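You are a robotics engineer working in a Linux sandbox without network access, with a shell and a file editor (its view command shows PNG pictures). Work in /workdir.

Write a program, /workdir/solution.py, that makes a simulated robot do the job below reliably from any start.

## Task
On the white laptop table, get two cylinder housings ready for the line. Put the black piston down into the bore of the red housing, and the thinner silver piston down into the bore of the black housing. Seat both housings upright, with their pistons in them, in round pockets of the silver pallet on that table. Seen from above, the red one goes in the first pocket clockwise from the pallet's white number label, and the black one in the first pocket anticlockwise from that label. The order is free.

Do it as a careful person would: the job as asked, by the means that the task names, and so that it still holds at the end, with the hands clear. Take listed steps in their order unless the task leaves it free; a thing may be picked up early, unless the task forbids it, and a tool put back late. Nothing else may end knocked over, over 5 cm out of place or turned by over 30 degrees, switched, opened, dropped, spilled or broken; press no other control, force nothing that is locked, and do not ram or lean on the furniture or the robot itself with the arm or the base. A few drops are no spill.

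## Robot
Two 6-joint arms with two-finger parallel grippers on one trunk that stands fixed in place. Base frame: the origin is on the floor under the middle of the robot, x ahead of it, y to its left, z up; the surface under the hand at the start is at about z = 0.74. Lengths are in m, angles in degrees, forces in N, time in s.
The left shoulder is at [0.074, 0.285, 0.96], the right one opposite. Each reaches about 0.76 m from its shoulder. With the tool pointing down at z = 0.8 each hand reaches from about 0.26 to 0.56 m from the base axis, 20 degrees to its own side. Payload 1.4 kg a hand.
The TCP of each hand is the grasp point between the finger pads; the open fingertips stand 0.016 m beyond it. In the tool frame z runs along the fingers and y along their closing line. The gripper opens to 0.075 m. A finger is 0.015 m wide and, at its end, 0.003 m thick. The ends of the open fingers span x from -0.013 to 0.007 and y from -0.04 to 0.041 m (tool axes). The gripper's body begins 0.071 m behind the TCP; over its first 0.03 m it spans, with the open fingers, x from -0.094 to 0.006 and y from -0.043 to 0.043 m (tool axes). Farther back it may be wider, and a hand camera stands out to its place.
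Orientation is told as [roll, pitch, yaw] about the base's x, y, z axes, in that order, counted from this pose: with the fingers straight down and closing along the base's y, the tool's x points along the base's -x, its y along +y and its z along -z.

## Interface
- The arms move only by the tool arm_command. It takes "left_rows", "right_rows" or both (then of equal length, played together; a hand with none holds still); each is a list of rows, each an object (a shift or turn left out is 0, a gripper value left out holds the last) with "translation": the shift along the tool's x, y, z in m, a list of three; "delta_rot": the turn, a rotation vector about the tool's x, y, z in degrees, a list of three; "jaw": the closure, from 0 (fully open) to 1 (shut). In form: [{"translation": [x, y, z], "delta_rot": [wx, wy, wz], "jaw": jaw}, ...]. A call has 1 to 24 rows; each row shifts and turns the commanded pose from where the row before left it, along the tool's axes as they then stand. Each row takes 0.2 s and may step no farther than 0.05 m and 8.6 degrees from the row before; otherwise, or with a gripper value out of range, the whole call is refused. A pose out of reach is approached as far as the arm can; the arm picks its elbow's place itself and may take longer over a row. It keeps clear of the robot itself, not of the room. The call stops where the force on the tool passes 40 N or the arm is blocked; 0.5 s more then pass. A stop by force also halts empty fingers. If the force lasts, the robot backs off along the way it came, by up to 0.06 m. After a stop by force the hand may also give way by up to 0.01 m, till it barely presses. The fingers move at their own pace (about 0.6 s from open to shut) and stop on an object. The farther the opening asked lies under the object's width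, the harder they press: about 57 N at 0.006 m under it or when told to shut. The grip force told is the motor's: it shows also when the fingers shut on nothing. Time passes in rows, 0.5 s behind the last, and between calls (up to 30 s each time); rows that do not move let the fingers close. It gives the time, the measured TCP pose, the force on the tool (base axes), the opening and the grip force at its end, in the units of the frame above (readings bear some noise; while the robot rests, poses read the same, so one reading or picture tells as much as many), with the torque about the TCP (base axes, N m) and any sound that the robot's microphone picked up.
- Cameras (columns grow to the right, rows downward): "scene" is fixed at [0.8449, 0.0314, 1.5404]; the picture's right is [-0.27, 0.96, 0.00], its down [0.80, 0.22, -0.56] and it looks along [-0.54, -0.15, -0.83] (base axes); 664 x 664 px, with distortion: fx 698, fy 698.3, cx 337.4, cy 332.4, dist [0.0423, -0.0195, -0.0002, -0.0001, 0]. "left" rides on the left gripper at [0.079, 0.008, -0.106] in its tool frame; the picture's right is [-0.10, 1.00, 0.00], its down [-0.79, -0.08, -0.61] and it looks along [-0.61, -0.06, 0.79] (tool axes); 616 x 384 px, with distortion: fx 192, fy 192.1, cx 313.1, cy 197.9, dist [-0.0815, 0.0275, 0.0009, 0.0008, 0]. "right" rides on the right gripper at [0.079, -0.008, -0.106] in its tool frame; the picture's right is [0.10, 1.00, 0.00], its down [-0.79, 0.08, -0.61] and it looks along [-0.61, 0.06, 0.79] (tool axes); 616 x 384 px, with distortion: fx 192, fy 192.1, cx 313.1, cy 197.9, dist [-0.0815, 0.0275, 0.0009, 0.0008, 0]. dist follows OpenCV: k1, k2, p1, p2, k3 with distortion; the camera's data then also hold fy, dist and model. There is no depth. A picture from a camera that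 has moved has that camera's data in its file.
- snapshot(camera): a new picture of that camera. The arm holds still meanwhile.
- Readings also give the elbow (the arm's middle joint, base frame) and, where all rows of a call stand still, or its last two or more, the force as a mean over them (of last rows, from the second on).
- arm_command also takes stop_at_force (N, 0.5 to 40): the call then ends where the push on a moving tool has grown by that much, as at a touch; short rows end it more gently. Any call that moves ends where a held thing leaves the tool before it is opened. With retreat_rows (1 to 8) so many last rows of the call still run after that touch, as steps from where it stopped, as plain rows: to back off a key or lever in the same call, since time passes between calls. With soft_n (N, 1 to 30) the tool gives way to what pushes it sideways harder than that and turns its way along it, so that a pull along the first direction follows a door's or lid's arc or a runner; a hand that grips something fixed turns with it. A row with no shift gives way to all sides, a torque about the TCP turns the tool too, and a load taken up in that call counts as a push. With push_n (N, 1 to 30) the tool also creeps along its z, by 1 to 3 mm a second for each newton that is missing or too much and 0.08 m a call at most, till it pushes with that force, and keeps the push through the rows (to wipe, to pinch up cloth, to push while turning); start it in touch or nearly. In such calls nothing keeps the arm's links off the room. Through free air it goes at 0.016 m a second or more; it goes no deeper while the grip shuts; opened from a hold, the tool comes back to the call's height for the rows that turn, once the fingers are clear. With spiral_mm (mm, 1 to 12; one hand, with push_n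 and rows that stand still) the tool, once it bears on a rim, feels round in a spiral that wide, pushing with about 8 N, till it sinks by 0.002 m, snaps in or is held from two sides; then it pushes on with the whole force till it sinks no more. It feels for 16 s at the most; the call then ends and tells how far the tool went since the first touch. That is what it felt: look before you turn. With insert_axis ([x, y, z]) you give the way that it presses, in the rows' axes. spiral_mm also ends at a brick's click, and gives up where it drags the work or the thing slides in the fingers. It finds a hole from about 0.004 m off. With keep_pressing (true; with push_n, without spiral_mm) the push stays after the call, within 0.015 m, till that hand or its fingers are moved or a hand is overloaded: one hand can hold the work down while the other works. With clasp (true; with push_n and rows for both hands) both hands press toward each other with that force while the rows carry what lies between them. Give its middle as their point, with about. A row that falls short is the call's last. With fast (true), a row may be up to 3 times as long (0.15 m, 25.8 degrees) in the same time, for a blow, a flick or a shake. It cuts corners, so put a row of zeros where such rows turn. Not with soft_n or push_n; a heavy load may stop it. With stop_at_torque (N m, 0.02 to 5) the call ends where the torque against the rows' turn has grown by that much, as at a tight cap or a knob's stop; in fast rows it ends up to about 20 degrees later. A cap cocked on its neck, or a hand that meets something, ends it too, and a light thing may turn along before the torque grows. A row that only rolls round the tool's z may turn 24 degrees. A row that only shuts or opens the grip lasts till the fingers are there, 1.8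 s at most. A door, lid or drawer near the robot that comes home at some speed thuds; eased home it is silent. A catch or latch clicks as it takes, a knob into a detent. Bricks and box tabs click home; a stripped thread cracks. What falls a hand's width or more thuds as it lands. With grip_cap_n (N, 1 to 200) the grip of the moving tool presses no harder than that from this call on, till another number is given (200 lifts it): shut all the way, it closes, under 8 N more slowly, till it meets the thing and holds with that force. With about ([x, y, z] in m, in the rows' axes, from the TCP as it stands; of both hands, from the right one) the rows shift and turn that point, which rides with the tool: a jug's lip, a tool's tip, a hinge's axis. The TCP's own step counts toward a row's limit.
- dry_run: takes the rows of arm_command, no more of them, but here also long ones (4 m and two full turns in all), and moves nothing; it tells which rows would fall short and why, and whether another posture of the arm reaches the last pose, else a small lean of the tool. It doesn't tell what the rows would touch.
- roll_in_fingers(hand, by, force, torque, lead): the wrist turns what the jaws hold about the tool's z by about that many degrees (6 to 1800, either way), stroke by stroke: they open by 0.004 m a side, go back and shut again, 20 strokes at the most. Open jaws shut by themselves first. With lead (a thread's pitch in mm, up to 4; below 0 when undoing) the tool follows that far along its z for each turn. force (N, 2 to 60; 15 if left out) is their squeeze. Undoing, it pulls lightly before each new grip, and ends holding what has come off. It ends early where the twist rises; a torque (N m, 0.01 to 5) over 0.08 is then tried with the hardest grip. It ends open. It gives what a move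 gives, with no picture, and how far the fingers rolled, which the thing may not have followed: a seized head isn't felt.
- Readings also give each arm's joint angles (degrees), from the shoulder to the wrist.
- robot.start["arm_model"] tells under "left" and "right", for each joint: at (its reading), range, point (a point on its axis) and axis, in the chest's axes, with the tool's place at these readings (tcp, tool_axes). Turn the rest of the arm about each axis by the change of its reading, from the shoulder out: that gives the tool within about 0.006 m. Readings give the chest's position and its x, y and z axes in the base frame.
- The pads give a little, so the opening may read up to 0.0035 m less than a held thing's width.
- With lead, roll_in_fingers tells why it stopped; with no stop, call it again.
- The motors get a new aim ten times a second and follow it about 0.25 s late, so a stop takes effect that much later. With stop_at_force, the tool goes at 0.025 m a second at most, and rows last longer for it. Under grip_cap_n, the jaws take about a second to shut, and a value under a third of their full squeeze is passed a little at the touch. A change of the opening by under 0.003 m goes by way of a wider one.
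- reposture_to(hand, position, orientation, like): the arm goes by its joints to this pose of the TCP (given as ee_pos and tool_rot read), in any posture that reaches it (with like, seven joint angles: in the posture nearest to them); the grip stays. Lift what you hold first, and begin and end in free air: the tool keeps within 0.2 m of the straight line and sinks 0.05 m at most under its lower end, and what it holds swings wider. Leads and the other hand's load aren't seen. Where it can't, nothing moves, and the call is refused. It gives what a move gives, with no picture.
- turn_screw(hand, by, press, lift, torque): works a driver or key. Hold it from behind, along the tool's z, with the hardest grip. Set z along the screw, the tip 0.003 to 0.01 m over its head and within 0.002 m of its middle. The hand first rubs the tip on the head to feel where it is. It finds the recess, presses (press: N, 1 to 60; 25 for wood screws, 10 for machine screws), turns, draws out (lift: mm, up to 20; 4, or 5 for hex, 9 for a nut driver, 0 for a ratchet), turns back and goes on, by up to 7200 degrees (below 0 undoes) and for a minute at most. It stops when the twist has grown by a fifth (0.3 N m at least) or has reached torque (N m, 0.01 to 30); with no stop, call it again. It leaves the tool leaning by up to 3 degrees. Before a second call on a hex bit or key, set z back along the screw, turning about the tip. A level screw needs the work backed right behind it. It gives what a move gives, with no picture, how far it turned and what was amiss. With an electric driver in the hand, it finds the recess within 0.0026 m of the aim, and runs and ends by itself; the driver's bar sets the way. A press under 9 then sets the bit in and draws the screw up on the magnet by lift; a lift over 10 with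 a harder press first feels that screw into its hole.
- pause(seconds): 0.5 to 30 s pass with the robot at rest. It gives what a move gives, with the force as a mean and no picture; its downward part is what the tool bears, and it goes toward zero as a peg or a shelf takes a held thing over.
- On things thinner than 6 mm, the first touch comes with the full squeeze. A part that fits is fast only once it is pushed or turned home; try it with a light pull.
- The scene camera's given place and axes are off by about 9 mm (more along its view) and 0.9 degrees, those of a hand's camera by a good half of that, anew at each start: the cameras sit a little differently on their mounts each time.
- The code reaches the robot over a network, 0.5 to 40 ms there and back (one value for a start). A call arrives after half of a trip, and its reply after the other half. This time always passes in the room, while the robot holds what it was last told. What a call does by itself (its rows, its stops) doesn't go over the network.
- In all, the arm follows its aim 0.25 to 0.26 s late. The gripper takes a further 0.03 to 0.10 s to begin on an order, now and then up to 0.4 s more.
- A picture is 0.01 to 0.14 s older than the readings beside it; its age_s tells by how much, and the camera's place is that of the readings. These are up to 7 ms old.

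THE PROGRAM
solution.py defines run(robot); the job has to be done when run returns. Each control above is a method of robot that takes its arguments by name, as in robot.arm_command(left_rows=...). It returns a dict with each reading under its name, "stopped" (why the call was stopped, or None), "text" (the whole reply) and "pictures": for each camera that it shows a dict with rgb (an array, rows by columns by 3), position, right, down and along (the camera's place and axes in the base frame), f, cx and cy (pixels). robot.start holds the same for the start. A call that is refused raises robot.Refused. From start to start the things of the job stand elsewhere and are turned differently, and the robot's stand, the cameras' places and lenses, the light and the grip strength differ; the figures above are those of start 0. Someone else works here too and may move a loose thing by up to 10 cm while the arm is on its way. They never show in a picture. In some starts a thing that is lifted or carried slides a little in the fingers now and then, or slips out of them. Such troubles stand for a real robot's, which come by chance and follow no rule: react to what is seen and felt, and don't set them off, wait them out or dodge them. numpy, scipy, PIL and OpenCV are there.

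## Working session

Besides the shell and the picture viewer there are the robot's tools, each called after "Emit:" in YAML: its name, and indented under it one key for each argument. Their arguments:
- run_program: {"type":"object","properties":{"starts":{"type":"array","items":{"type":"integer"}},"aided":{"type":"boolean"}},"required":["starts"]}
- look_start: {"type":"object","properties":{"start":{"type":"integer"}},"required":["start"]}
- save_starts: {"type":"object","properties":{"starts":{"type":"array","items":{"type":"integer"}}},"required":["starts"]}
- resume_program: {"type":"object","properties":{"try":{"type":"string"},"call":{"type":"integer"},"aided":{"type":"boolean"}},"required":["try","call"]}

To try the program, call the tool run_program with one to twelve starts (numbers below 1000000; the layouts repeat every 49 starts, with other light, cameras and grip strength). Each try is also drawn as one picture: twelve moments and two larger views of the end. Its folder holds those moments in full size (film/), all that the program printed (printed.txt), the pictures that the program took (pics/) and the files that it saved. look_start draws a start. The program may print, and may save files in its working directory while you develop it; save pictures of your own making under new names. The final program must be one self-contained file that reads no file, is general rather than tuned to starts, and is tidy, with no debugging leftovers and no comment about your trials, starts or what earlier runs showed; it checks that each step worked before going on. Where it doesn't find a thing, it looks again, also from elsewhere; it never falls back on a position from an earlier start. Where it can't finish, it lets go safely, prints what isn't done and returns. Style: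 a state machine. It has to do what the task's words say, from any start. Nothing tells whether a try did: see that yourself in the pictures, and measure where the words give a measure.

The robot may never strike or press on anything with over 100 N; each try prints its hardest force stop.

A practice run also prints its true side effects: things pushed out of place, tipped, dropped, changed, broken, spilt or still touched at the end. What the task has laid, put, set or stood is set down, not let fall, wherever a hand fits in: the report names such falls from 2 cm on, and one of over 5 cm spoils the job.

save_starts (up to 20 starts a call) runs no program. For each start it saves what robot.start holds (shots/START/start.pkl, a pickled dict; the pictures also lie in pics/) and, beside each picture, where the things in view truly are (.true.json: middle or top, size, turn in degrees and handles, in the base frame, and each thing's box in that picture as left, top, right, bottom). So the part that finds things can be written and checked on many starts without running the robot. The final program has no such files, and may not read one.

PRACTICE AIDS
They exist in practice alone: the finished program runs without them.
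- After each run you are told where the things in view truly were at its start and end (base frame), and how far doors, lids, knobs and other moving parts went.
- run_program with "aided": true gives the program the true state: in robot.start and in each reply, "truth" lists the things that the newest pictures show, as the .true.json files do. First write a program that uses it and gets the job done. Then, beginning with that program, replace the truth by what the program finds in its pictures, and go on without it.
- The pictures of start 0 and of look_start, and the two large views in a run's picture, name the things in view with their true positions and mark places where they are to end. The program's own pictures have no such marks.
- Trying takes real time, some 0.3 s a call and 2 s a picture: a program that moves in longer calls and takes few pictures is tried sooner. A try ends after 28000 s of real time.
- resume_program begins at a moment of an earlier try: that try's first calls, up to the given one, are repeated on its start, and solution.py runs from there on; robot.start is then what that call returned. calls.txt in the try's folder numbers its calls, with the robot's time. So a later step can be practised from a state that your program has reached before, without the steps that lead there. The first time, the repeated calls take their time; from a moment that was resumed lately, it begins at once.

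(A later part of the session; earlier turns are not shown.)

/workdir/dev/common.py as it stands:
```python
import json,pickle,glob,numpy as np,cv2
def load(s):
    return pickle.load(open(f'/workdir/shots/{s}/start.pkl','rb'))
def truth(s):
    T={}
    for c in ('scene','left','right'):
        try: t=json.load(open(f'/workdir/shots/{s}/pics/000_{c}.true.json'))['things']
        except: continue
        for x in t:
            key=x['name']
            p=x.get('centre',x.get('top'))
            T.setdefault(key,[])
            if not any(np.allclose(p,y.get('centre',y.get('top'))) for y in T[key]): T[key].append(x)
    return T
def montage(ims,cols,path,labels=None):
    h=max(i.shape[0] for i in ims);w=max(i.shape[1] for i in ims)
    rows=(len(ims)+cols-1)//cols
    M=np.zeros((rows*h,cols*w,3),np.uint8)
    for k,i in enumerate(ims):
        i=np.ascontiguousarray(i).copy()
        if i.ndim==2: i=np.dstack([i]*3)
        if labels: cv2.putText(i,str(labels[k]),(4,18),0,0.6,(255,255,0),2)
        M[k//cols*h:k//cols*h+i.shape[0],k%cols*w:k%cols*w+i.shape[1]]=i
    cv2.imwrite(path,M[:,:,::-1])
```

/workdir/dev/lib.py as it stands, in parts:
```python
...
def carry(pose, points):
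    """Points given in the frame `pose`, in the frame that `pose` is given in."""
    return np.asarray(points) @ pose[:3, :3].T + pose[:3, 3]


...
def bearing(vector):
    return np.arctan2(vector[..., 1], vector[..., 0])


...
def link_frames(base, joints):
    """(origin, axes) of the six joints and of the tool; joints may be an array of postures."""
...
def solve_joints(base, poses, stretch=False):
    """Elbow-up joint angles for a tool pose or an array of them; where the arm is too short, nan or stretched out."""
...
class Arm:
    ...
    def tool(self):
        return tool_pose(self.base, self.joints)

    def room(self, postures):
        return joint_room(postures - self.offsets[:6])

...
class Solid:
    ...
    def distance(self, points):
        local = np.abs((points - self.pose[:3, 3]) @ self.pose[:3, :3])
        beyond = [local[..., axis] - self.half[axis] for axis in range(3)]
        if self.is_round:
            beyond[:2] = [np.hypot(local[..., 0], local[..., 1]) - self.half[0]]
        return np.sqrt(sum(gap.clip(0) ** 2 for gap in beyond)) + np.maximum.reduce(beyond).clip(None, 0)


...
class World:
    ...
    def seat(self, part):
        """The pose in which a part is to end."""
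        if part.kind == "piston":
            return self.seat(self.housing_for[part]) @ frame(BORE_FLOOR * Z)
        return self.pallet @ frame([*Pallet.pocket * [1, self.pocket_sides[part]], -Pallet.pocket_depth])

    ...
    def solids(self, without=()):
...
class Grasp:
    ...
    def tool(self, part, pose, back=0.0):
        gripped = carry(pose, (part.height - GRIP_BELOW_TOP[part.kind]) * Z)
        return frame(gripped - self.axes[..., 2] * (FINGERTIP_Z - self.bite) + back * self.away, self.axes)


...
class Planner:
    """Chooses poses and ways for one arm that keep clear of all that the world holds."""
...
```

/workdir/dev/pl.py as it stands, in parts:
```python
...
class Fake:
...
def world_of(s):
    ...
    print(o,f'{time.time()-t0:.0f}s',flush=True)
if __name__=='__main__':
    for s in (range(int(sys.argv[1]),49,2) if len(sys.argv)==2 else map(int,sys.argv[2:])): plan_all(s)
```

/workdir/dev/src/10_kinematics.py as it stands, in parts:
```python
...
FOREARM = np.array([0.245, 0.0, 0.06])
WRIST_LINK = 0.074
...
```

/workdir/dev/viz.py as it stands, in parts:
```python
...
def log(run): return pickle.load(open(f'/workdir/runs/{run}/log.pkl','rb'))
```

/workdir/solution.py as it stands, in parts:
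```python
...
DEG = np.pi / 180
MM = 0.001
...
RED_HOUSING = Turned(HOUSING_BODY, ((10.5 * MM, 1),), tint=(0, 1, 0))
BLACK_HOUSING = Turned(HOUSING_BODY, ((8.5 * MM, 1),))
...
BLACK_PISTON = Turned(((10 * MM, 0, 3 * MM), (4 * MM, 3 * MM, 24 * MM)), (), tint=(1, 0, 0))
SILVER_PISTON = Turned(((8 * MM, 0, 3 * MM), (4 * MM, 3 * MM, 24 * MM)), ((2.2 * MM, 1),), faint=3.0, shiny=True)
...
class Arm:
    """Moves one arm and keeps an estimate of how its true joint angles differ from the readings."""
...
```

View /tmp/m.png

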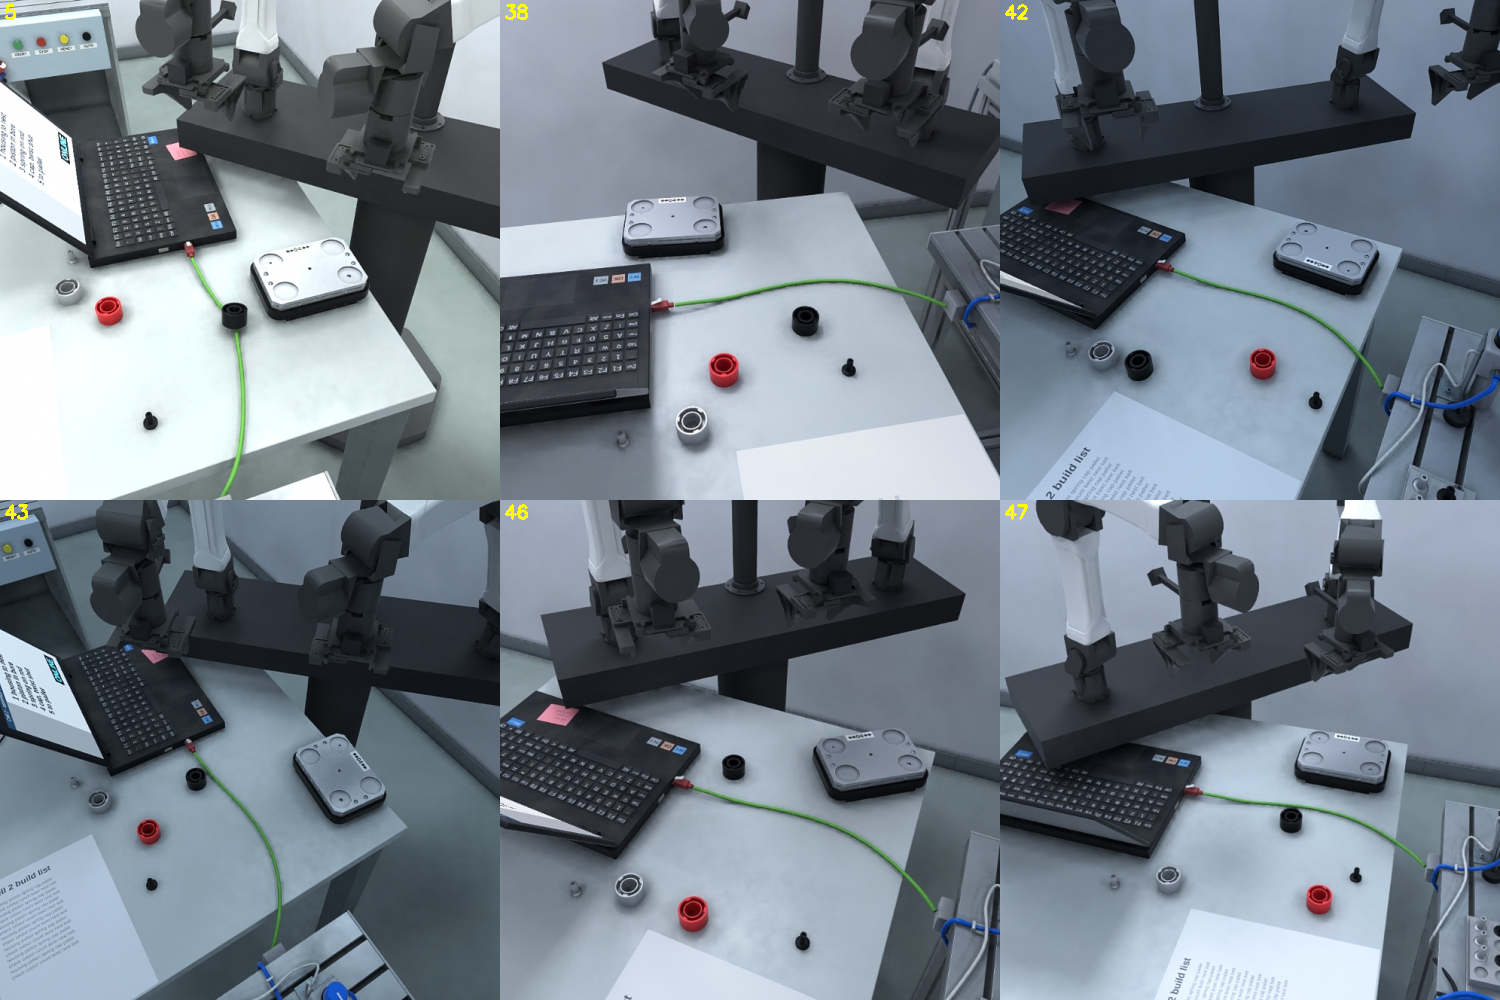

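```bash
cd /workdir/dev; export OMP_NUM_THREADS=1; cat > g2.py <<'E'
from pl import *
from scipy.spatial.transform import Rotation as Ro
def gaps(P,post,opening,without):
    A=P.arm;links=link_frames(A.base,post)
    fingers = [(FINGER_SPHERES + [0, opening / 2, 0, 0]) * [1, side, 1, 1] for side in (-1, 1)]
    camera = np.r_[carry(A.mount, CAMERA_SPHERE[:3]), CAMERA_SPHERE[3]]
    forearm = [(x, 0, FOREARM[2], 0.04) for x in np.linspace(0, FOREARM[0], 5)]
    wrist = [(0, 0, 0, 0.042)] + [(WRIST_LINK, 0, z, 0.036) for z in (0, 0.03, 0.058)]
    groups={'fing':(links[-1],np.vstack(fingers)),'body':(links[-1],HAND_SPHERES[:16]),'motor':(links[-1],HAND_SPHERES[16:]),'cam':(links[-1],camera[None]),'fore':(links[2],np.array(forearm)),'wrist':(links[3],np.array(wrist))}
    out={}
    for k,((o,ax),sp) in groups.items():
        c=o[:,None]+sp[:,:3]@ax.swapaxes(1,2)
        out[k]=np.array([(s.distance(c)-sp[:,3]).min(1) for s in P.world.solids(without)])
    return out
if __name__=='__main__':
  Rs=Ro.random(600000,random_state=0).as_matrix();Rs=Rs[Rs[:,2,2]<-.05]
  for s in (5,17,38,42,43,47):
    W=world_of(s);R=Fake(s);A=Arm(R,'left' if s==38 else 'right');P=Planner(A,W)
    for p in (RED_HOUSING,BLACK_HOUSING,BLACK_PISTON): W.parts[p]=W.seat(p)
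    part=SILVER_PISTON;pose=W.parts[part]
    T=Grasp(0,Rs,4*MM,Z).tool(part,pose);q=solve_joints(A.base,T);ok=A.room(q)>0;q=q[ok];T=T[ok]
    if not len(q): print(s,'unreachable');continue
    G=gaps(P,q,.02,[part]);m=np.min([g.min(0)+(.006 if k=='fing' else 0) for k,g in G.items()],0);sk=np.abs(np.arcsin(T[:,2,1]))/DEG
    print(s,len(q))
    for lim in (8,15,25,35,45,60):
        i=np.argmax(np.where(sk<lim,m,-9));z=T[i,:3,2]@W.cell[:3,:3];x=T[i,:3,0]@W.cell[:3,:3]
        print('  skew<',lim,f'{sk[i]:.0f} gap {m[i]/MM:.0f} tilt {np.arccos(-z[2])/DEG:.0f} toward {bearing(z)/DEG:.0f} x',x.round(1),'q',(q[i]/DEG).round(),{k:(int(g[:,i].argmin()),int(g[:,i].min()/MM)) for k,g in G.items() if g[:,i].min()<m[i]+.008})
E
python g2.py; python - <<'E'
import sys;sys.path.insert(0,'/workdir/dev')
from common import *
ims=[]
for s,b in ((5,(380,60,240)),(38,(380,0,240)),(46,(60,0,240)),(47,(180,30,240)),(42,(0,0,240)),(43,(340,0,240))):
    i=load(s)['pictures']['scene']['rgb'][b[1]:b[1]+b[2],b[0]:b[0]+b[2]];ims.append((255*(cv2.resize(i,(500,500),interpolation=cv2.INTER_CUBIC)/255)**.5).astype(np.uint8))
montage(ims,3,'/tmp/m.png')
E
```

```text
5 87791
  skew< 8 1 gap -5 tilt 22 toward -180 x [-0.9 -0.   0.4] q [-10.  76.  37.  80.  17. -53.] {'fing': (2, -11), 'body': (2, -4)}
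  skew< 15 15 gap -5 tilt 36 toward -163 x [-0.8  0.2  0.5] q [ -6.  85.  26.  86.  32. -35.] {'fing': (2, -10)}
  skew< 25 24 gap -4 tilt 36 toward -161 x [-0.8  0.5  0.4] q [ -7.  84.  26.  84.  33. -20.] {'fing': (2, -9), 'body': (2, 0)}
  skew< 35 26 gap -3 tilt 39 toward -159 x [-0.8  0.5  0.4] q [ -6.  85.  26.  84.  36. -19.] {'fing': (2, -8), 'body': (2, 4)}
  skew< 45 40 gap -2 tilt 53 toward -147 x [-0.7  0.5  0.5] q [ -2.  79.  46.  70.  51. -17.] {'fing': (2, -8), 'body': (0, 1)}
  skew< 60 46 gap -2 tilt 55 toward -144 x [-0.7  0.5  0.4] q [ -1.  77.  50.  66.  54. -13.] {'fing': (2, -8), 'body': (0, 0)}
17 91118
  skew< 8 4 gap 13 tilt 21 toward 174 x [-0.9  0.3  0.4] q [ -7.  79.  32.  85.  15. -30.] {'fing': (17, 7), 'body': (2, 13)}
  skew< 15 4 gap 13 tilt 21 toward 174 x [-0.9  0.3  0.4] q [ -7.  79.  32.  85.  15. -30.] {'fing': (17, 7), 'body': (2, 13)}
  skew< 25 4 gap 13 tilt 21 toward 174 x [-0.9  0.3  0.4] q [ -7.  79.  32.  85.  15. -30.] {'fing': (17, 7), 'body': (2, 13)}
  skew< 35 4 gap 13 tilt 21 toward 174 x [-0.9  0.3  0.4] q [ -7.  79.  32.  85.  15. -30.] {'fing': (17, 7), 'body': (2, 13)}
  skew< 45 4 gap 13 tilt 21 toward 174 x [-0.9  0.3  0.4] q [ -7.  79.  32.  85.  15. -30.] {'fing': (17, 7), 'body': (2, 13)}
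  skew< 60 4 gap 13 tilt 21 toward 174 x [-0.9  0.3  0.4] q [ -7.  79.  32.  85.  15. -30.] {'fing': (17, 7), 'body': (2, 13)}
38 14397
  skew< 8 8 gap -11 tilt 61 toward -136 x [ 0.5  0.2 -0.9] q [-5. 89. 24.  5. -3.  8.] {'fing': (2, -17), 'cam': (0, -11)}
  skew< 15 14 gap -9 tilt 61 toward -150 x [ 0.5 -0.  -0.8] q [-3. 90. 23.  6. 12. 23.] {'fing': (2, -14), 'cam': (0, -7)}
  skew< 25 18 gap -8 tilt 62 toward -145 x [ 0.6 -0.  -0.8] q [-4. 87. 31.  1.  6. 24.] {'fing': (2, -13), 'cam': (0, -7)}
  skew< 35 33 gap -7 tilt 65 toward -135 x [ 0.7 -0.2 -0.7] q [-8. 85. 39. -9. -6. 34.] {'fing': (2, -12), 'cam': (0, -4)}
  skew< 45 42 gap 0 tilt 52 toward -146 x [-0.7  0.5  0.4] q [   1.   91.   27.   12.   11. -114.] {'fing': (2, -5), 'body': (0, 5)}
  skew< 60 50 gap 3 tilt 56 toward -149 x [-0.7  0.7  0.3] q [   2.   93.   25.    7.   15. -103.] {'fing': (2, -2), 'body': (0, 3)}
42 85567
  skew< 8 8 gap 12 tilt 18 toward -163 x [-0.9  0.2  0.3] q [ -2.  83.  22.  84.  16. -35.] {'fing': (2, 6), 'body': (2, 13), 'cam': (2, 14)}
  skew< 15 13 gap 13 tilt 21 toward -150 x [-0.9  0.2  0.3] q [ -0.  74.  39.  73.  20. -34.] {'fing': (17, 6), 'body': (2, 13)}
  skew< 25 13 gap 13 tilt 21 toward -150 x [-0.9  0.2  0.3] q [ -0.  74.  39.  73.  20. -34.] {'fing': (17, 6), 'body': (2, 13)}
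  skew< 35 13 gap 13 tilt 21 toward -150 x [-0.9  0.2  0.3] q [ -0.  74.  39.  73.  20. -34.] {'fing': (17, 6), 'body': (2, 13)}
  skew< 45 13 gap 13 tilt 21 toward -150 x [-0.9  0.2  0.3] q [ -0.  74.  39.  73.  20. -34.] {'fing': (17, 6), 'body': (2, 13)}
  skew< 60 13 gap 13 tilt 21 toward -150 x [-0.9  0.2  0.3] q [ -0.  74.  39.  73.  20. -34.] {'fing': (17, 6), 'body': (2, 13)}
43 80704
  skew< 8 8 gap 1 tilt 33 toward -154 x [-0.8 -0.1  0.5] q [ -7.  82.  31.  76.  32. -59.] {'fing': (2, -1), 'cam': (2, 0)}
  skew< 15 15 gap 8 tilt 31 toward -152 x [-0.9  0.1  0.4] q [ -8.  83.  26.  78.  30. -47.] {'fing': (2, 2), 'body': (2, 13), 'cam': (2, 15)}
  skew< 25 21 gap 11 tilt 31 toward -150 x [-0.9  0.3  0.4] q [ -8.  82.  27.  76.  31. -37.] {'fing': (2, 4), 'body': (2, 10)}
  skew< 35 21 gap 11 tilt 31 toward -150 x [-0.9  0.3  0.4] q [ -8.  82.  27.  76.  31. -37.] {'fing': (2, 4), 'body': (2, 10)}
  skew< 45 21 gap 11 tilt 31 toward -150 x [-0.9  0.3  0.4] q [ -8.  82.  27.  76.  31. -37.] {'fing': (2, 4), 'body': (2, 10)}
  skew< 60 21 gap 11 tilt 31 toward -150 x [-0.9  0.3  0.4] q [ -8.  82.  27.  76.  31. -37.] {'fing': (2, 4), 'body': (2, 10)}
47 96791
  skew< 8 8 gap 6 tilt 28 toward -178 x [-0.9  0.3  0.4] q [ -5.  67.  59.  73.  21. -30.] {'fing': (2, 0), 'body': (2, 6), 'motor': (2, 8), 'cam': (2, 6)}
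  skew< 15 14 gap 14 tilt 32 toward 180 x [-0.7  0.5  0.5] q [ -5.  75.  45.  83.  23. -15.] {'fing': (17, 8), 'body': (2, 14), 'motor': (2, 17), 'cam': (2, 18)}
  skew< 25 14 gap 14 tilt 32 toward 180 x [-0.7  0.5  0.5] q [ -5.  75.  45.  83.  23. -15.] {'fing': (17, 8), 'body': (2, 14), 'motor': (2, 17), 'cam': (2, 18)}
  skew< 35 14 gap 14 tilt 32 toward 180 x [-0.7  0.5  0.5] q [ -5.  75.  45.  83.  23. -15.] {'fing': (17, 8), 'body': (2, 14), 'motor': (2, 17), 'cam': (2, 18)}
  skew< 45 14 gap 14 tilt 32 toward 180 x [-0.7  0.5  0.5] q [ -5.  75.  45.  83.  23. -15.] {'fing': (17, 8), 'body': (2, 14), 'motor': (2, 17), 'cam': (2, 18)}
  skew< 60 14 gap 14 tilt 32 toward 180 x [-0.7  0.5  0.5] q [ -5.  75.  45.  83.  23. -15.] {'fing': (17, 8), 'body': (2, 14), 'motor': (2, 17), 'cam': (2, 18)}
```

View /tmp/m.png

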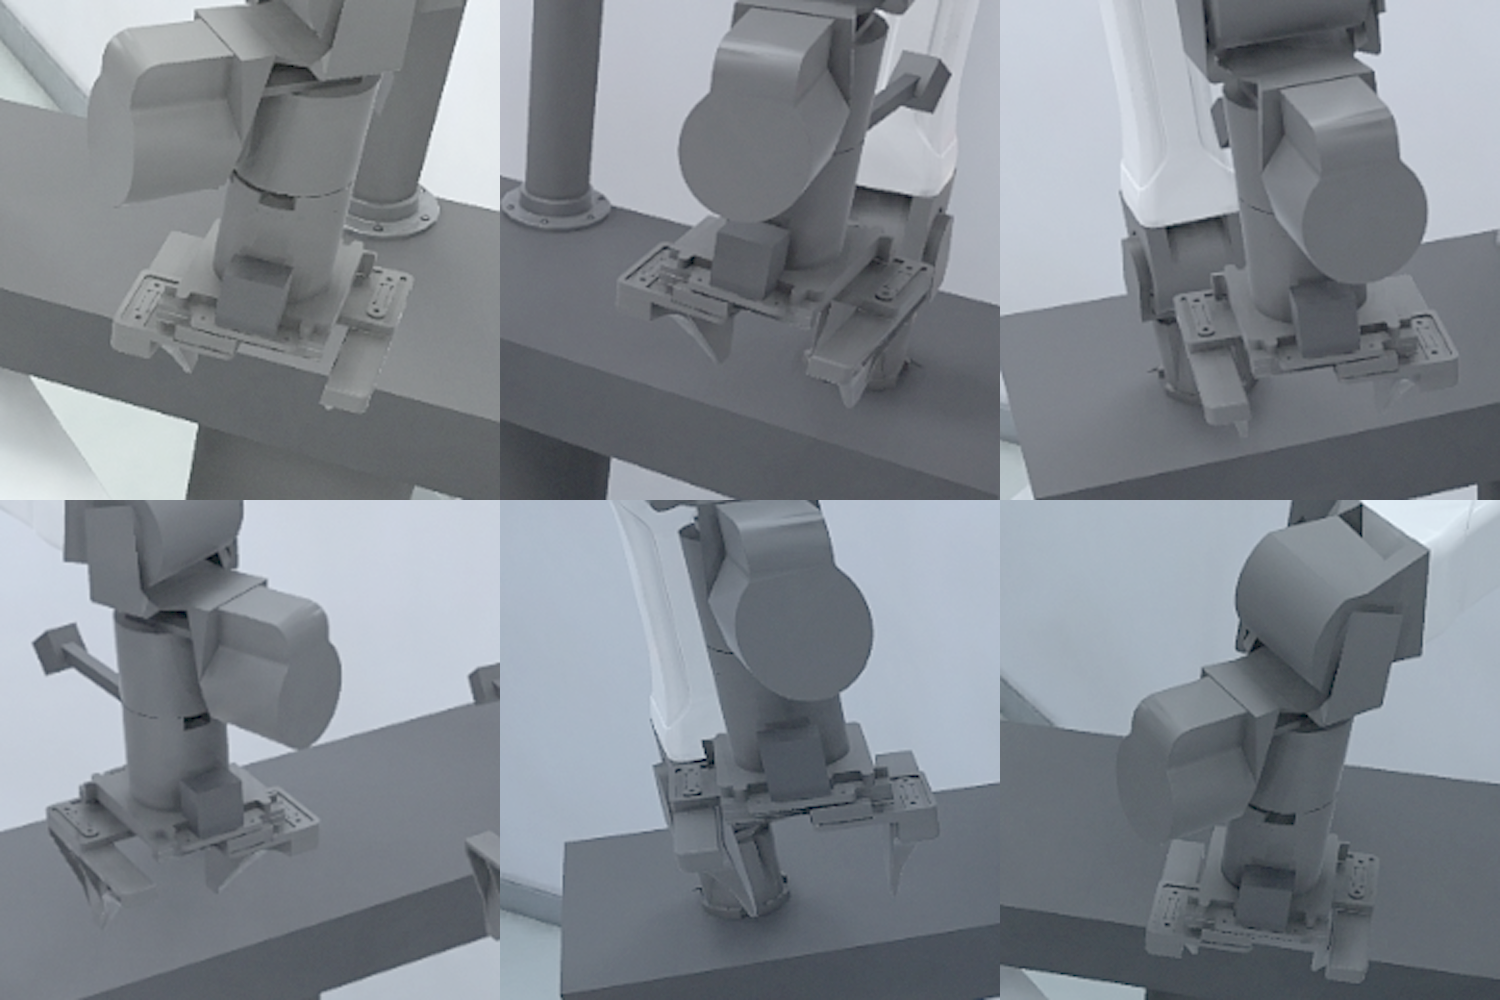

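```bash
cd /workdir/dev; cat x1.py x3.py; ls /workdir/runs | tail -8; ls /workdir/runs/011_start2
```

```text
import pickle
np.set_printoptions(precision=2,suppress=True,linewidth=200)
LOG=[]
def thing(r,name,k=0):
    return np.array([t.get('centre',t.get('top')) for t in r['truth'] if t['name']==name][k])
def level(pose,z):
    return frame([*pose[:2,3],z],turn(np.arctan2(pose[1,0],pose[0,0])*Z))
class XA(Arm):
    def command(s,aims,opening=None,**o):
        ok=super().command(aims,opening,**o)
        if not ok: print('   STOP',s.reply['stopped'],[l for l in s.reply['text'].split('\n') if 'reach' in l])
        LOG.append(dict(k='cmd',aims=np.array(aims),read=s.read,o=o,t=s.reply['time_s'],f=s.reply[s.side+'_contact_force'],ok=ok,text=s.reply['text'] if o else ''))
        return ok
    def look(s,tag=''):
        v=super().look();LOG.append(dict(k='look',tag=tag,rgb=v.rgb.astype(np.uint8),view={k:x for k,x in vars(v).items() if k not in('rgb','light')},read=s.read,width=s.width,mount=s.mount,offsets=s.offsets));s.entry=LOG[-1];return v
    def go(s,p,R,**k):
        q=solve_joints(s.base,frame(p,R));assert joint_room(q)>0,(p,q/DEG)
        return s.travel([q],**k)
    def az(s,p): return np.arctan2(*(np.array(p)-s.base)[1::-1])
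    def pallet_update(s,v,fit,P):
        J=jacobian(s.base,s.joints,fit.pose[:3,3]);s.correct(v,J,twist_between(fit.pose,P),fit.covariance+np.diag([.0005]*3+[.15*DEG]*3)**2)
    def height_update(s,v,fit,z,floor=.001):
        J=jacobian(s.base,s.joints,fit.pose[:3,3])[2:3];s.correct(v,J,np.array([z-fit.pose[2,3]]),fit.covariance[2:3,2:3]+floor**2)
    def find(s,v,sh,p,half=.012,z=None):
        g,sc=best_shift(v,sh,frame(p),grid(span(half,.001),span(half,.001),[0]))
        f=fit_outline(v,sh,g,[.005]*3+[.7*DEG]*3,reach=2.5)
        if z is not None:
            c=inverse(v.pose)@f.pose;dz=f.pose[2,3]-z
            if sh.radius>.015: s.height_update(v,f,z)
            p=(v.pose@c)[:3,3];p=v.eye+(p-v.eye)*(z-v.eye[2])/(p[2]-v.eye[2])
            print('   find r%.0f sc %.2f sup %.2f dz %.1f'%(sh.radius*1000,sc,f.support,dz*1000),p*1000)
            return p
        return f
def setup(robot):
    L=XA(robot,'left');A=XA(robot,'right')
    L.travel([np.array([25,-10,110,60,0,0])*DEG])
    t=[t for t in robot.start['truth'] if t['name']=='carrier pallet'][0];P=frame([*t['centre'][:2],.781],turn(t['yaw']*DEG*Z));c=P[:3,3]
    first=True
    for h,lean,roll in((.17,0,0),(.10,20,30),(.06,5,-20)):
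        R=tool_axes(A.az(c),lean*DEG,roll*DEG);u=R@A.mount[:3,2];p=c-u*(h+.1)/-u[2]-R@A.mount[:3,3]
        p[2]=max(p[2],.85)
        A.go(p,R);v=A.look('pal')
        if first: print('mount',A.find_mount(v),A.mount[:3,3]*1000);f=search_pallet(v,c,.07)
        else: f=fit_outline(v,Pallet,P,[.02]*3+[.1]*3,reach=6)
        print('pallet',round(f.support,2),twist_between(P,f.pose)*np.r_[[1000]*3,[57.3]*3]);A.pallet_update(v,f,P);first=False
    print('offsets',A.offsets/DEG)
    return A,P
def settle(A,p,R,tol=.001,tries=3):
    q=solve_joints(A.base,frame(p,R));bias=0
    for k in range(tries):
        A.shake_to(q-A.offsets+bias);e=A.tool[:3,3]-p
        print('   settle',e*1000,(A.joints-q)/DEG)
        if length(e[:2])<tol and abs(e[2])<2*tol: break
        bias=bias+.5*(q-A.joints)
def pick(A,sh,p,lean,depth,opening,roll=0,TABLE_Z=.74,near=False):
    p=np.array([*p[:2],TABLE_Z]);R=tool_axes(A.az(p),lean*DEG,roll*DEG)
    grip=lambda p:p+Z*(sh.height-depth)-R@[.002,0,.016]
    if not near:
        t=A.tool;A.go([*t[:2,3],max(t[2,3],.86)],t[:3,:3])
        A.go(grip(p)-R[:,2]*.06+Z*.02,R,opening=opening);p=A.find(A.look('pre'),sh,p,.02,TABLE_Z)
        A.go(grip(p)-R[:,2]*(depth+.012),R);v=A.look('pre2');p=A.find(v,sh,p,.005,TABLE_Z)
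    A.go(grip(p),R,pace=.2,opening=opening);print('   grasp err',(A.tool[:3,3]-grip(p))*1000)
    if not near: v=A.look('at');p=A.find(v,sh,p,.003,TABLE_Z);print('   grasp err',(A.tool[:3,3]-grip(p))*1000)
    A.set_opening(0,grip_cap_n=30);print('   width',A.width,A.reply['right_grip_force'],(A.tool[:3,3]-grip(p))*1000)
    H=inverse(A.tool)@frame(p);H[1,3]=0
    A.go(A.tool[:3,3]+Z*(.014 if near else .075),R,pace=.5)
    if near: return H
    return held(A,A.look('held'),sh,H,.002)
def held(A,v,sh,H,s=.001):
    T=A.tool;f=fit_outline(v,sh,T@H,[s,.0005,s,.5*DEG,3*DEG,.5*DEG],T[:3,:3],reach=3)
    H2=inverse(T)@f.pose;print('   held %.2f'%f.support,H2[:3,3]*1000,H2[:3,2],'change',twist_between(H,H2)*np.r_[[1000]*3,[57.3]*3]);A.entry['held']=(vars(sh),H2)
    return H2
def save(): pickle.dump(LOG,open('log.pkl','wb'))

def see_pallet(A,v,P):
    f=fit_outline(v,Pallet,P,[.005]*3+[.02]*3,reach=3);print('   pallet',round(f.support,2),twist_between(P,f.pose)*np.r_[[1000]*3,[57.3]*3]);A.pallet_update(v,f,P)
def sideways(A,H,goal,tol=.0004):
    for k in range(4):
        T=A.tool;e=((T@H)[:3,3]-goal)@T[:3,1]
        if abs(e)<tol: break
        J=jacobian(A.base,A.joints,(T@H)[:3,3])[:3].T@T[:3,1];j=4 if abs(e)<.004 else 0
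        aim=A.read.copy();aim[j]-=e/J[j];sw=np.zeros((7,6));sw[:6,j]=np.linspace(1,.4,6)*(-1)**np.arange(6)*STICTION[j]*3*-np.sign(e/J[j])
        A.command(list(aim+sw));print('   side %.2f -> %.2f'%(e*1000,((A.tool@H)[:3,3]-goal)@T[:3,1]*1000))
def planar(A,poses,pace):
    """joints 1, 5, 6 keep their aims"""
    Q=[]
    for T in poses:
        q=solve_joints(A.base,T);q[[0,4,5]]=A.joints[[0,4,5]];Q.append(q)
    return A.travel(Q,pace)
def run(robot):
  try:
    A,P=setup(robot);st=robot.start;rng=np.random.default_rng(int(abs(P[0,3])*1e4))
    hp=thing(st,'small-bore housing');lean=20
    H=pick(A,BLACK_HOUSING,hp,lean,.016,.065)
    pocket=carry(P,[.034,.0555,-.004]);az=A.az(pocket);u=heading(az);w=np.cross(Z,u);B=np.array([u,w,Z]);print('pocket r',length((pocket-A.base)[:2]))
    def tp(H,d,tilt):
        now=np.arctan2(-H[0,2],-H[2,2]);R=tool_axes(az,now-tilt*DEG,0);return frame(pocket+np.array(d)@B*MM-R@H[:3,3],R)
    go=lambda T,**k:A.go(T[:3,3],T[:3,:3],**k)
    off=lambda:B@((A.tool@H)[:3,3]-pocket)*1000
    go(tp(H,[0,0,35],0))
    for k,(dy,tilt) in enumerate([(0,7),(1,7),(-2,7),(3,7),(0,0),(-1.5,0),(2,10),(0,7)]):
        go(tp(H,[-5,dy,13],tilt),pace=.3);v=A.look('over');see_pallet(A,v,P);H=held(A,v,BLACK_HOUSING,H)
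        sideways(A,H,pocket+w*dy*MM);o0=off()
        planar(A,[tp(H,[-2.5,dy,4],tilt),tp(H,[1,dy,-1],tilt),tp(H,[4,dy,-3],tilt)],.06);o1=off()
        planar(A,[tp(H,[1,dy,-5],0)],.2);o2=off()
        A.set_opening(.052);o3=off();T=A.tool;go(shifted(T,Z*.025),pace=.3)
        v=A.look('set');see_pallet(A,v,P);f=fit_outline(v,BLACK_HOUSING,frame(pocket+Z*.001),[.003]*3+[8*DEG]*3,reach=4)
        e=B@(f.pose[:3,3]-pocket)*1000
        print('HTRIAL',k,'dy',dy,'tilt',tilt,'before',o0,'slid',o1,'flat',o2,'open',o3,'=> at',e,'axis',B[:2]@f.pose[:3,2]/DEG,'sup %.2f'%f.support,'truth',thing(A.reply,'small-bore housing'))
        if k<7: H=pick(A,BLACK_HOUSING,f.pose[:3,3],lean,.016,.055,TABLE_Z=f.pose[2,3],near=True)
    sp=thing(st,'small piston');H=pick(A,SILVER_PISTON,sp,30,.009,.03)
    seat=pocket.copy();pocket=seat+Z*.025
    go(shifted(A.tool,Z*.03));go(tp(H,[-10,0,25],20))
    for k,(dy,tilt) in enumerate([(0,20),(1,20),(-1,20),(2,20),(-2,20),(0,10),(1,10),(0,0),(1.5,30),(-3,20),(0,20)]):
        go(tp(H,[-7,dy,8],tilt),pace=.3);v=A.look('over2');see_pallet(A,v,P);H=held(A,v,SILVER_PISTON,H)
        f=fit_outline(v,BLACK_HOUSING,frame(seat),[.002,.002,.001]+[1*DEG]*3,reach=3);pocket=carry(f.pose,Z*.025);print('   housing',B@(f.pose[:3,3]-seat)*1000,f.support)
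        sideways(A,H,pocket+w*dy*MM);o0=off()
        planar(A,[tp(H,[-2,dy,1],tilt),tp(H,[1,dy,-3.5],tilt),tp(H,[2.5,dy,-8],tilt)],.06);o1=off()
        planar(A,[tp(H,[0,dy,-9],tilt/3)],.3);o2=off();A.look('in')
        print('PTRIAL',k,'dy',dy,'tilt',tilt,'before',o0,'slid',o1,'flat',o2)
        if k<10: planar(A,[tp(H,[0,dy,6],tilt/3)],.2)
    A.set_opening(.02);go(shifted(A.tool,Z*.03),pace=.3);A.look('end')
  finally: save()
009_start2
009_start35
010_start2
010_start35
011_start13
011_start2
011_start26
011_start35
calls.txt
film
film.png
log.pkl
pics
printed.txt
solution.py
```

```bash
cd /workdir/dev; cat d4.py d1.py | head -70; cat > g3.py <<'E'
from viz import *
ims=[]
for r in ('011_start13','011_start2','011_start26','011_start35','010_start2','010_start35'):
    L=[e for e in log(r) if e['k']=='look']
    print(r,[e['tag'] for e in L][-4:])
    for tag in('in','end'):
        E=[e for e in L if e['tag']==tag]
        if E: ims.append(cv2.resize(E[-1]['rgb'][110:270,230:390],(480,480),interpolation=cv2.INTER_CUBIC))
montage(ims[:6],3,'/tmp/m.png')
E
python g3.py; grep -h -E "HTRIAL|PTRIAL" ../runs/011_start*/printed.txt | cut -c1-210 | head -30
```

```text
from viz import *
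from r2 import room
import time,sys
C=pickle.load(open('cells.pkl','rb'))
def true_parts(T):
    o={}
    c=lambda t:np.array(t.get('centre',t.get('top')))
    for p,n in ((BLACK_HOUSING,'small-bore housing'),(BLACK_PISTON,'large piston'),(SILVER_PISTON,'small piston')):
        if n in T: o[p]=T[n][0]
    for t in T.get('large-bore housing',[]):
        o[RED_HOUSING if 'housing red' in T and length((c(t)-c(T['housing red'][0]))[:2])<.005 else SILVER_HOUSING]=t
    return o
def inside(poly,p,m): return cv2.pointPolygonTest(np.float32(poly),(float(p[0]),float(p[1])),True)>m
if __name__=='__main__':
  for s in range(int(sys.argv[1]),60,2):
    cam,cell,pal=C[s];T=truth(s);v=View(load(s)['pictures']['scene'],cam);tp=true_parts(T)
    def possible(p):
        q=carry(inverse(cell),p);r=carry(inverse(pal),p)
        return inside(Cell.table,q,0) and not inside(Cell.laptop,q,-.005) and (np.abs(r[:2])>Pallet.half_size).any()
    known=[];o=f'{s:2d}';t0=time.time()
    for part in PARTS:
        if part not in tp: o+=' | ?';continue
        def ok(p): return possible(p) and all(length((p-x)[:2])>r+.004 for x,r in known)
        f=search_part(v,part,carry(cell,Cell.work_middle),.4,TABLE_Z,ok);t=np.array(tp[part]['centre'])
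        if not f: o+=' |! none';continue
        known.append((part.middle(f.pose),part.radius));d=length((part.middle(f.pose)-t)[:2]);ti=tilt_of(f.pose)/DEG
        flag='!' if d>.04 or abs(ti-tp[part]['tilt'])>10 else ' '
        o+=f" |{flag}{d*1000:3.0f} {f.support:.2f} {f.evidence:2.0f}"+(f" t{ti:.0f}/{tp[part]['tilt']}" if ti>8 or tp[part]['tilt']>8 else '')
    if '!' in o or ' t' in o: print(o,f'{time.time()-t0:.0f}s',flush=True)
from viz import *
from r2 import room
import time
out={}
for s in range(60):
    T=truth(s);p=load(s)['pictures']['scene'];v=View(p,camera_pose(p))
    t0=time.time();f=search_cell(v);t1=time.time()
    mid=f.pose@frame(Cell.work_middle);C=levelled(mid,TABLE_Z);v.pose=C@inverse(mid)@v.pose;C=C@frame(-Cell.work_middle)
    fp=search_pallet(v,carry(C,Cell.work_middle),.4);t2=time.time();out[s]=(v.pose,C,fp.pose)
    o=f"{s} cell {f.support:.2f} pal {fp.support:.2f} z {(fp.pose[2,3]-.781)*1000:.0f}"
    if 'laptop lid' in T:
        Rm=shifted(room(T),.74*Z)
        if 'carrier pallet' in T:
            t=T['carrier pallet'][0];P=frame([*t['centre'][:2],.781],turn(t['yaw']*DEG*Z));e=twist_between(inverse(Rm)@P,inverse(C)@fp.pose);o+=f" rel {length(e[:2])*1000:.0f} {e[5]/DEG:.1f}"
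    print(o,end=' | ' if s%3<2 else '\n')
pickle.dump(out,open('cells.pkl','wb'));print(t1-t0)
011_start13 ['in', 'over2', 'in', 'end']
011_start2 ['in', 'over2', 'in', 'end']
011_start26 ['in', 'over2', 'in', 'end']
011_start35 ['in', 'over2', 'in', 'end']
010_start2 ['over', 'over', 'over', 'over']
010_start35 ['over', 'over', 'over', 'over']
HTRIAL 0 dy 0 tilt 7 before [-5.49 -0.08 11.74] slid [ 4.06  0.04 -2.15] flat [-0.68  0.34 -6.43] open [-0.71  1.16 -6.83] => at [-1.92 -0.39  4.66] axis [5.53 2.31] sup 0.27 truth [ 0.55 -0.28  0.75]
HTRIAL 1 dy 1 tilt 7 before [-8.49  1.8  13.29] slid [ 3.29  1.95 -1.73] flat [-1.02  1.55 -7.04] open [-1.29  2.55 -7.45] => at [-1.11  1.3  -0.53] axis [17.09  1.69] sup 0.20 truth [ 0.55 -0.28  0.75]
HTRIAL 2 dy -2 tilt 7 before [-3.41 -1.83 14.41] slid [ 3.47 -1.72 -1.82] flat [ 3.74 -2.09 -3.78] open [ 3.98  0.63 -3.49] => at [-0.39  2.92  2.91] axis [ 0.01 -4.74] sup 0.19 truth [ 0.55 -0.28  0.75]
HTRIAL 3 dy 3 tilt 7 before [-3.41  3.6  17.7 ] slid [1.97 3.8  3.52] flat [1.85 3.99 5.89] open [2.29 3.48 6.63] => at [5.   4.1  4.09] axis [-15.48  -4.86] sup 0.15 truth [ 0.55 -0.28  0.75]
HTRIAL 4 dy 0 tilt 0 before [-9.91  1.12 12.17] slid [ 2.9   2.4  -2.62] flat [ 2.16  2.9  -3.18] open [ 4.11  6.61 -1.94] => at [1.99 4.3  0.08] axis [-6.82 -5.2 ] sup 0.07 truth [ 0.55 -0.28  0.75]
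HTRIAL 5 dy -1.5 tilt 0 before [-11.76   1.21  11.73] slid [ 1.9   2.91 -0.75] flat [ 1.98  3.36 -0.74] open [2.58 4.77 0.73] => at [2.63 4.9  1.25] axis [ -9.02 -11.14] sup 0.11 truth [ 0.55 -0.28  0.75]
HTRIAL 6 dy 2 tilt 10 before [-9.95  4.86 11.61] slid [ 1.67  6.34 -1.61] flat [3.66 6.57 1.83] open [5.36 4.45 3.48] => at [ 1.52 -0.35  2.12] axis [-5.75  0.02] sup 0.07 truth [ 0.55 -0.28  0.75]
HTRIAL 7 dy 0 tilt 7 before [-6.16  2.69  9.  ] slid [ 1.62  4.79 -3.15] flat [ 4.84  5.18 -3.96] open [ 6.1   4.42 -0.53] => at [-1.   -1.06  0.73] axis [ 4.26 12.5 ] sup 0.08 truth [ 0.55 -0.28  0.75]
PTRIAL 0 dy 0 tilt 20 before [-8.4   2.31  6.72] slid [ 3.62  3.55 -6.94] flat [-2.24  3.94 -9.59]
PTRIAL 1 dy 1 tilt 20 before [-7.57  3.66  4.31] slid [ 3.88  5.66 -7.14] flat [ -2.65   6.52 -10.74]
PTRIAL 2 dy -1 tilt 20 before [-13.31   0.94   1.27] slid [ 2.98  2.46 -7.38] flat [ -2.97   3.49 -10.88]
PTRIAL 3 dy 2 tilt 20 before [-14.58   3.5    1.27] slid [ 3.84  5.39 -6.51] flat [ -3.08   6.9  -11.31]
PTRIAL 4 dy -2 tilt 20 before [-14.88  -0.33  -0.31] slid [ 3.61  1.17 -6.4 ] flat [ -3.05   1.35 -10.24]
PTRIAL 5 dy 0 tilt 10 before [-15.24   0.46   2.44] slid [ 4.17  2.04 -6.94] flat [-2.21  2.3  -9.72]
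PTRIAL 6 dy 1 tilt 10 before [-12.27   1.33   1.31] slid [ 3.05  2.33 -8.05] flat [-2.45  2.34 -9.79]
PTRIAL 7 dy 0 tilt 0 before [-15.57   0.42   1.19] slid [ 3.95  1.65 -6.86] flat [ -5.14   1.44 -12.84]
PTRIAL 8 dy 1.5 tilt 30 before [-19.15   2.21   1.82] slid [ 5.47  2.31 -7.38] flat [ -3.64   2.32 -11.  ]
PTRIAL 9 dy -3 tilt 20 before [-4.71 -3.61  5.69] slid [ 2.04 -3.67 -7.98] flat [ -3.19  -2.43 -10.92]
PTRIAL 10 dy 0 tilt 20 before [-14.56   1.77  -2.2 ] slid [ 2.22  2.77 -8.58] flat [ -3.96   3.35 -11.39]
HTRIAL 0 dy 0 tilt 7 before [-7.19  0.38 11.37] slid [1.64 1.26 2.21] flat [ 2.39  1.53 -0.11] open [ 2.47  1.32 -0.11] => at [1.24 0.23 0.03] axis [-1.67 -0.43] sup 0.52 truth [ 0.3  -0.09  0.79]
HTRIAL 1 dy 1 tilt 7 before [-4.41  0.77 11.57] slid [1.84 0.27 1.13] flat [ 2.63  0.23 -0.53] open [ 2.62  0.51 -0.53] => at [ 1.02  0.25 -0.08] axis [-1.72  0.62] sup 0.59 truth [ 0.3  -0.09  0.79]
HTRIAL 2 dy -2 tilt 7 before [-3.19 -1.72 11.77] slid [1.09 0.04 1.71] flat [ 2.07 -0.39 -0.43] open [ 1.66 -0.6  -0.62] => at [ 0.35 -0.66  0.  ] axis [-1.46 -0.16] sup 0.61 truth [ 0.3  -0.09  0.79]
HTRIAL 3 dy 3 tilt 7 before [-2.95  2.73 10.53] slid [0.65 0.7  1.22] flat [ 1.46  0.52 -0.56] open [ 1.38  0.63 -0.67] => at [0.28 0.4  0.05] axis [-1.7   0.88] sup 0.54 truth [ 0.3  -0.09  0.79]
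HTRIAL 4 dy 0 tilt 0 before [-5.33 -0.08 11.9 ] slid [9.33 0.72 2.59] flat [9.26 0.7  2.44] open [4.81 0.31 0.98] => at [-1.64 -0.21  3.9 ] axis [5.1  0.43] sup 0.36 truth [ 0.3  -0.08  0.79]
HTRIAL 5 dy -1.5 tilt 0 before [-7.8  -1.51 12.83] slid [-2.92 -1.24  7.92] flat [-3.12 -0.55  7.44] open [-5.59 -0.76  4.11] => at [-1.78 -0.72  7.18] axis [-3.83 -1.31] sup 0.35 truth [ 0.3  -0.09  0.79]
HTRIAL 6 dy 2 tilt 10 before [-4.26  2.26 11.2 ] slid [0.82 2.21 6.72] flat [3.74 2.51 5.06] open [4.26 2.25 5.47] => at [-1.55 -0.23  7.3 ] axis [-6.48  2.56] sup 0.38 truth [ 0.3  -0.09  0.79]
HTRIAL 7 dy 0 tilt 7 before [-3.19  0.12  7.83] slid [-2.19  0.64  7.03] flat [0.17 1.17 5.8 ] open [1.05 1.61 5.73] => at [2.57 1.77 2.85] axis [-7.34 -4.76] sup 0.70 truth [ 0.3  -0.09  0.79]
PTRIAL 0 dy 0 tilt 20 before [-11.17   0.76   2.83] slid [  1.73   1.41 -10.29] flat [ -2.56   1.6  -11.28]
PTRIAL 1 dy 1 tilt 20 before [-6.97  1.16  3.8 ] slid [ 4.05  1.6  -9.54] flat [ -1.59   2.3  -10.47]
PTRIAL 2 dy -1 tilt 20 before [-6.27 -0.63  5.78] slid [ 5.98  0.63 -8.91] flat [ -1.87   0.45 -11.2 ]
```

View /tmp/m.png

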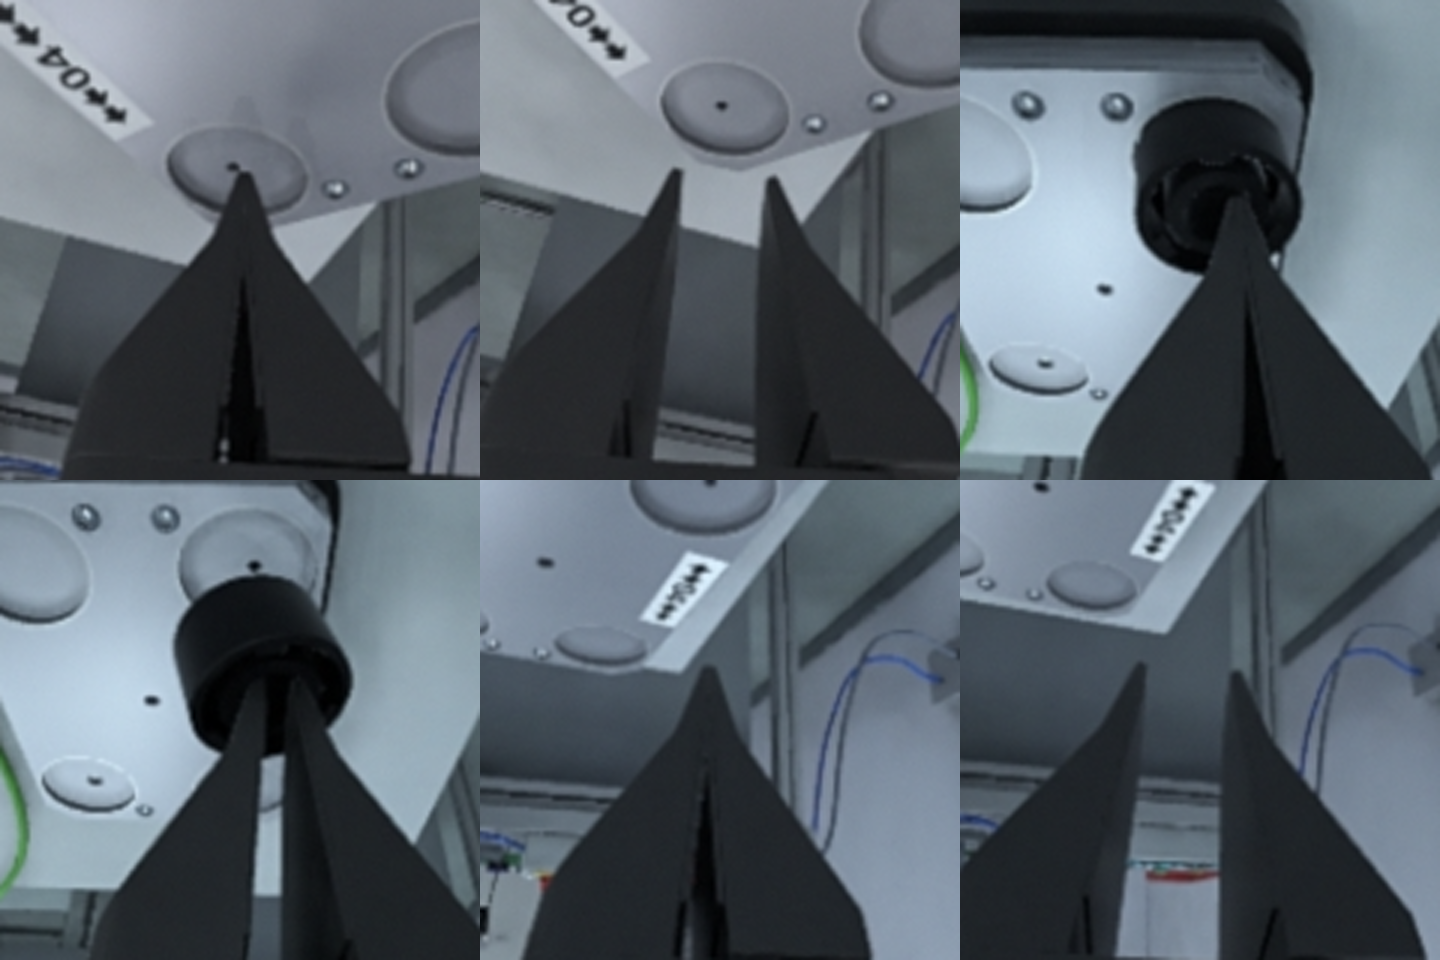

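```bash
cd /workdir/dev; cat > g3.py <<'E'
from viz import *
ims=[]
for r in ('011_start35',):
    L=[e for e in log(r) if e['k']=='look']
    for e in L[-3:]: ims.append(cv2.resize(e['rgb'][110:230,250:370],(480,480),interpolation=cv2.INTER_CUBIC))
montage(ims[:6],3,'/tmp/m.png')
E
python g3.py; grep -h -E "HTRIAL|PTRIAL" ../runs/011_start35/printed.txt | cut -c1-180
```

```text
HTRIAL 0 dy 0 tilt 7 before [-7.21 -0.27  9.97] slid [1.69 0.46 2.15] flat [ 1.94 -0.36 -0.16] open [ 1.94 -0.31 -0.27] => at [-0.2  -0.18  0.25] axis [-0.96 -0.51] sup 0.56 truth 
HTRIAL 1 dy 1 tilt 7 before [-6.55  0.87 12.38] slid [ 1.02 -0.17  1.91] flat [ 1.45 -0.42  0.36] open [1.31 0.07 0.37] => at [-0.19  0.36  0.34] axis [-1.69 -0.06] sup 0.59 truth 
HTRIAL 2 dy -2 tilt 7 before [-4.08 -2.37 11.13] slid [ 0.04 -1.67  4.16] flat [ 0.85 -0.21  0.59] open [0.14 0.3  0.26] => at [-0.25 -0.08  0.24] axis [-1.86 -0.57] sup 0.59 truth
HTRIAL 3 dy 3 tilt 7 before [-3.8   2.74 12.09] slid [-0.9   1.74  3.62] flat [0.79 0.32 0.71] open [ 0.56  0.04 -0.06] => at [-0.27  0.44  0.17] axis [-1.56  0.01] sup 0.64 truth 
HTRIAL 4 dy 0 tilt 0 before [-6.12 -0.07 10.38] slid [ 0.63 -0.19  0.3 ] flat [ 0.36 -0.28 -0.15] open [ 0.18 -0.63 -0.74] => at [ 0.8   0.18 -0.1 ] axis [-2.15 -0.29] sup 0.59 tru
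HTRIAL 5 dy -1.5 tilt 0 before [-4.42 -1.32 10.7 ] slid [ 0.08 -1.07  2.69] flat [-0.1  -1.44  2.35] open [-0.13 -0.89  2.84] => at [-0.62 -2.12  2.11] axis [2.91 6.57] sup 0.57 tr
HTRIAL 6 dy 2 tilt 10 before [-4.81  1.69 13.39] slid [3.02 1.04 1.91] flat [3.7  0.64 1.72] open [4.05 1.44 2.01] => at [-0.08  0.36  0.24] axis [-1.52  0.4 ] sup 0.61 truth [ 0.3
HTRIAL 7 dy 0 tilt 7 before [-5.56  0.25  9.99] slid [0.68 0.23 1.63] flat [ 0.98 -0.19  0.27] open [1.   0.04 0.27] => at [-0.07  0.3   0.09] axis [-1.3  -0.31] sup 0.59 truth [ 0
PTRIAL 0 dy 0 tilt 20 before [-11.84   0.34   6.49] slid [ 1.48  0.76 -7.86] flat [ -1.43   1.23 -11.77]
PTRIAL 1 dy 1 tilt 20 before [-8.26  0.66  6.61] slid [-0.48  0.89 -7.14] flat [ -1.46   0.31 -12.68]
PTRIAL 2 dy -1 tilt 20 before [-5.01 -1.09  5.41] slid [ 0.19  0.37 -5.52] flat [ -1.96   1.05 -11.1 ]
PTRIAL 3 dy 2 tilt 20 before [-6.66  1.69  2.5 ] slid [ 1.34  0.61 -6.87] flat [ -1.77   0.16 -11.58]
PTRIAL 4 dy -2 tilt 20 before [-6.54 -1.85  7.44] slid [ 0.47 -0.79 -6.41] flat [ -0.64  -0.14 -11.92]
PTRIAL 5 dy 0 tilt 10 before [-8.06 -0.31  8.23] slid [ 0.61 -1.01 -7.57] flat [ -1.25  -1.18 -11.76]
PTRIAL 6 dy 1 tilt 10 before [-5.03  1.08  3.45] slid [ 3.51  1.29 -5.92] flat [ -1.17   0.56 -12.37]
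PTRIAL 7 dy 0 tilt 0 before [-9.72 -0.27  3.17] slid [ 1.81  0.03 -9.37] flat [ -2.99   0.43 -12.39]
PTRIAL 8 dy 1.5 tilt 30 before [-5.05  1.44  1.67] slid [ 0.32  0.45 -5.14] flat [ -0.32   0.41 -12.25]
PTRIAL 9 dy -3 tilt 20 before [-7.37 -3.03  7.56] slid [ 1.08 -2.17 -6.81] flat [ -0.07  -0.61 -12.23]
PTRIAL 10 dy 0 tilt 20 before [-7.05  0.36  5.55] slid [ 1.01  0.47 -7.09] flat [ -0.06   1.29 -11.55]
```

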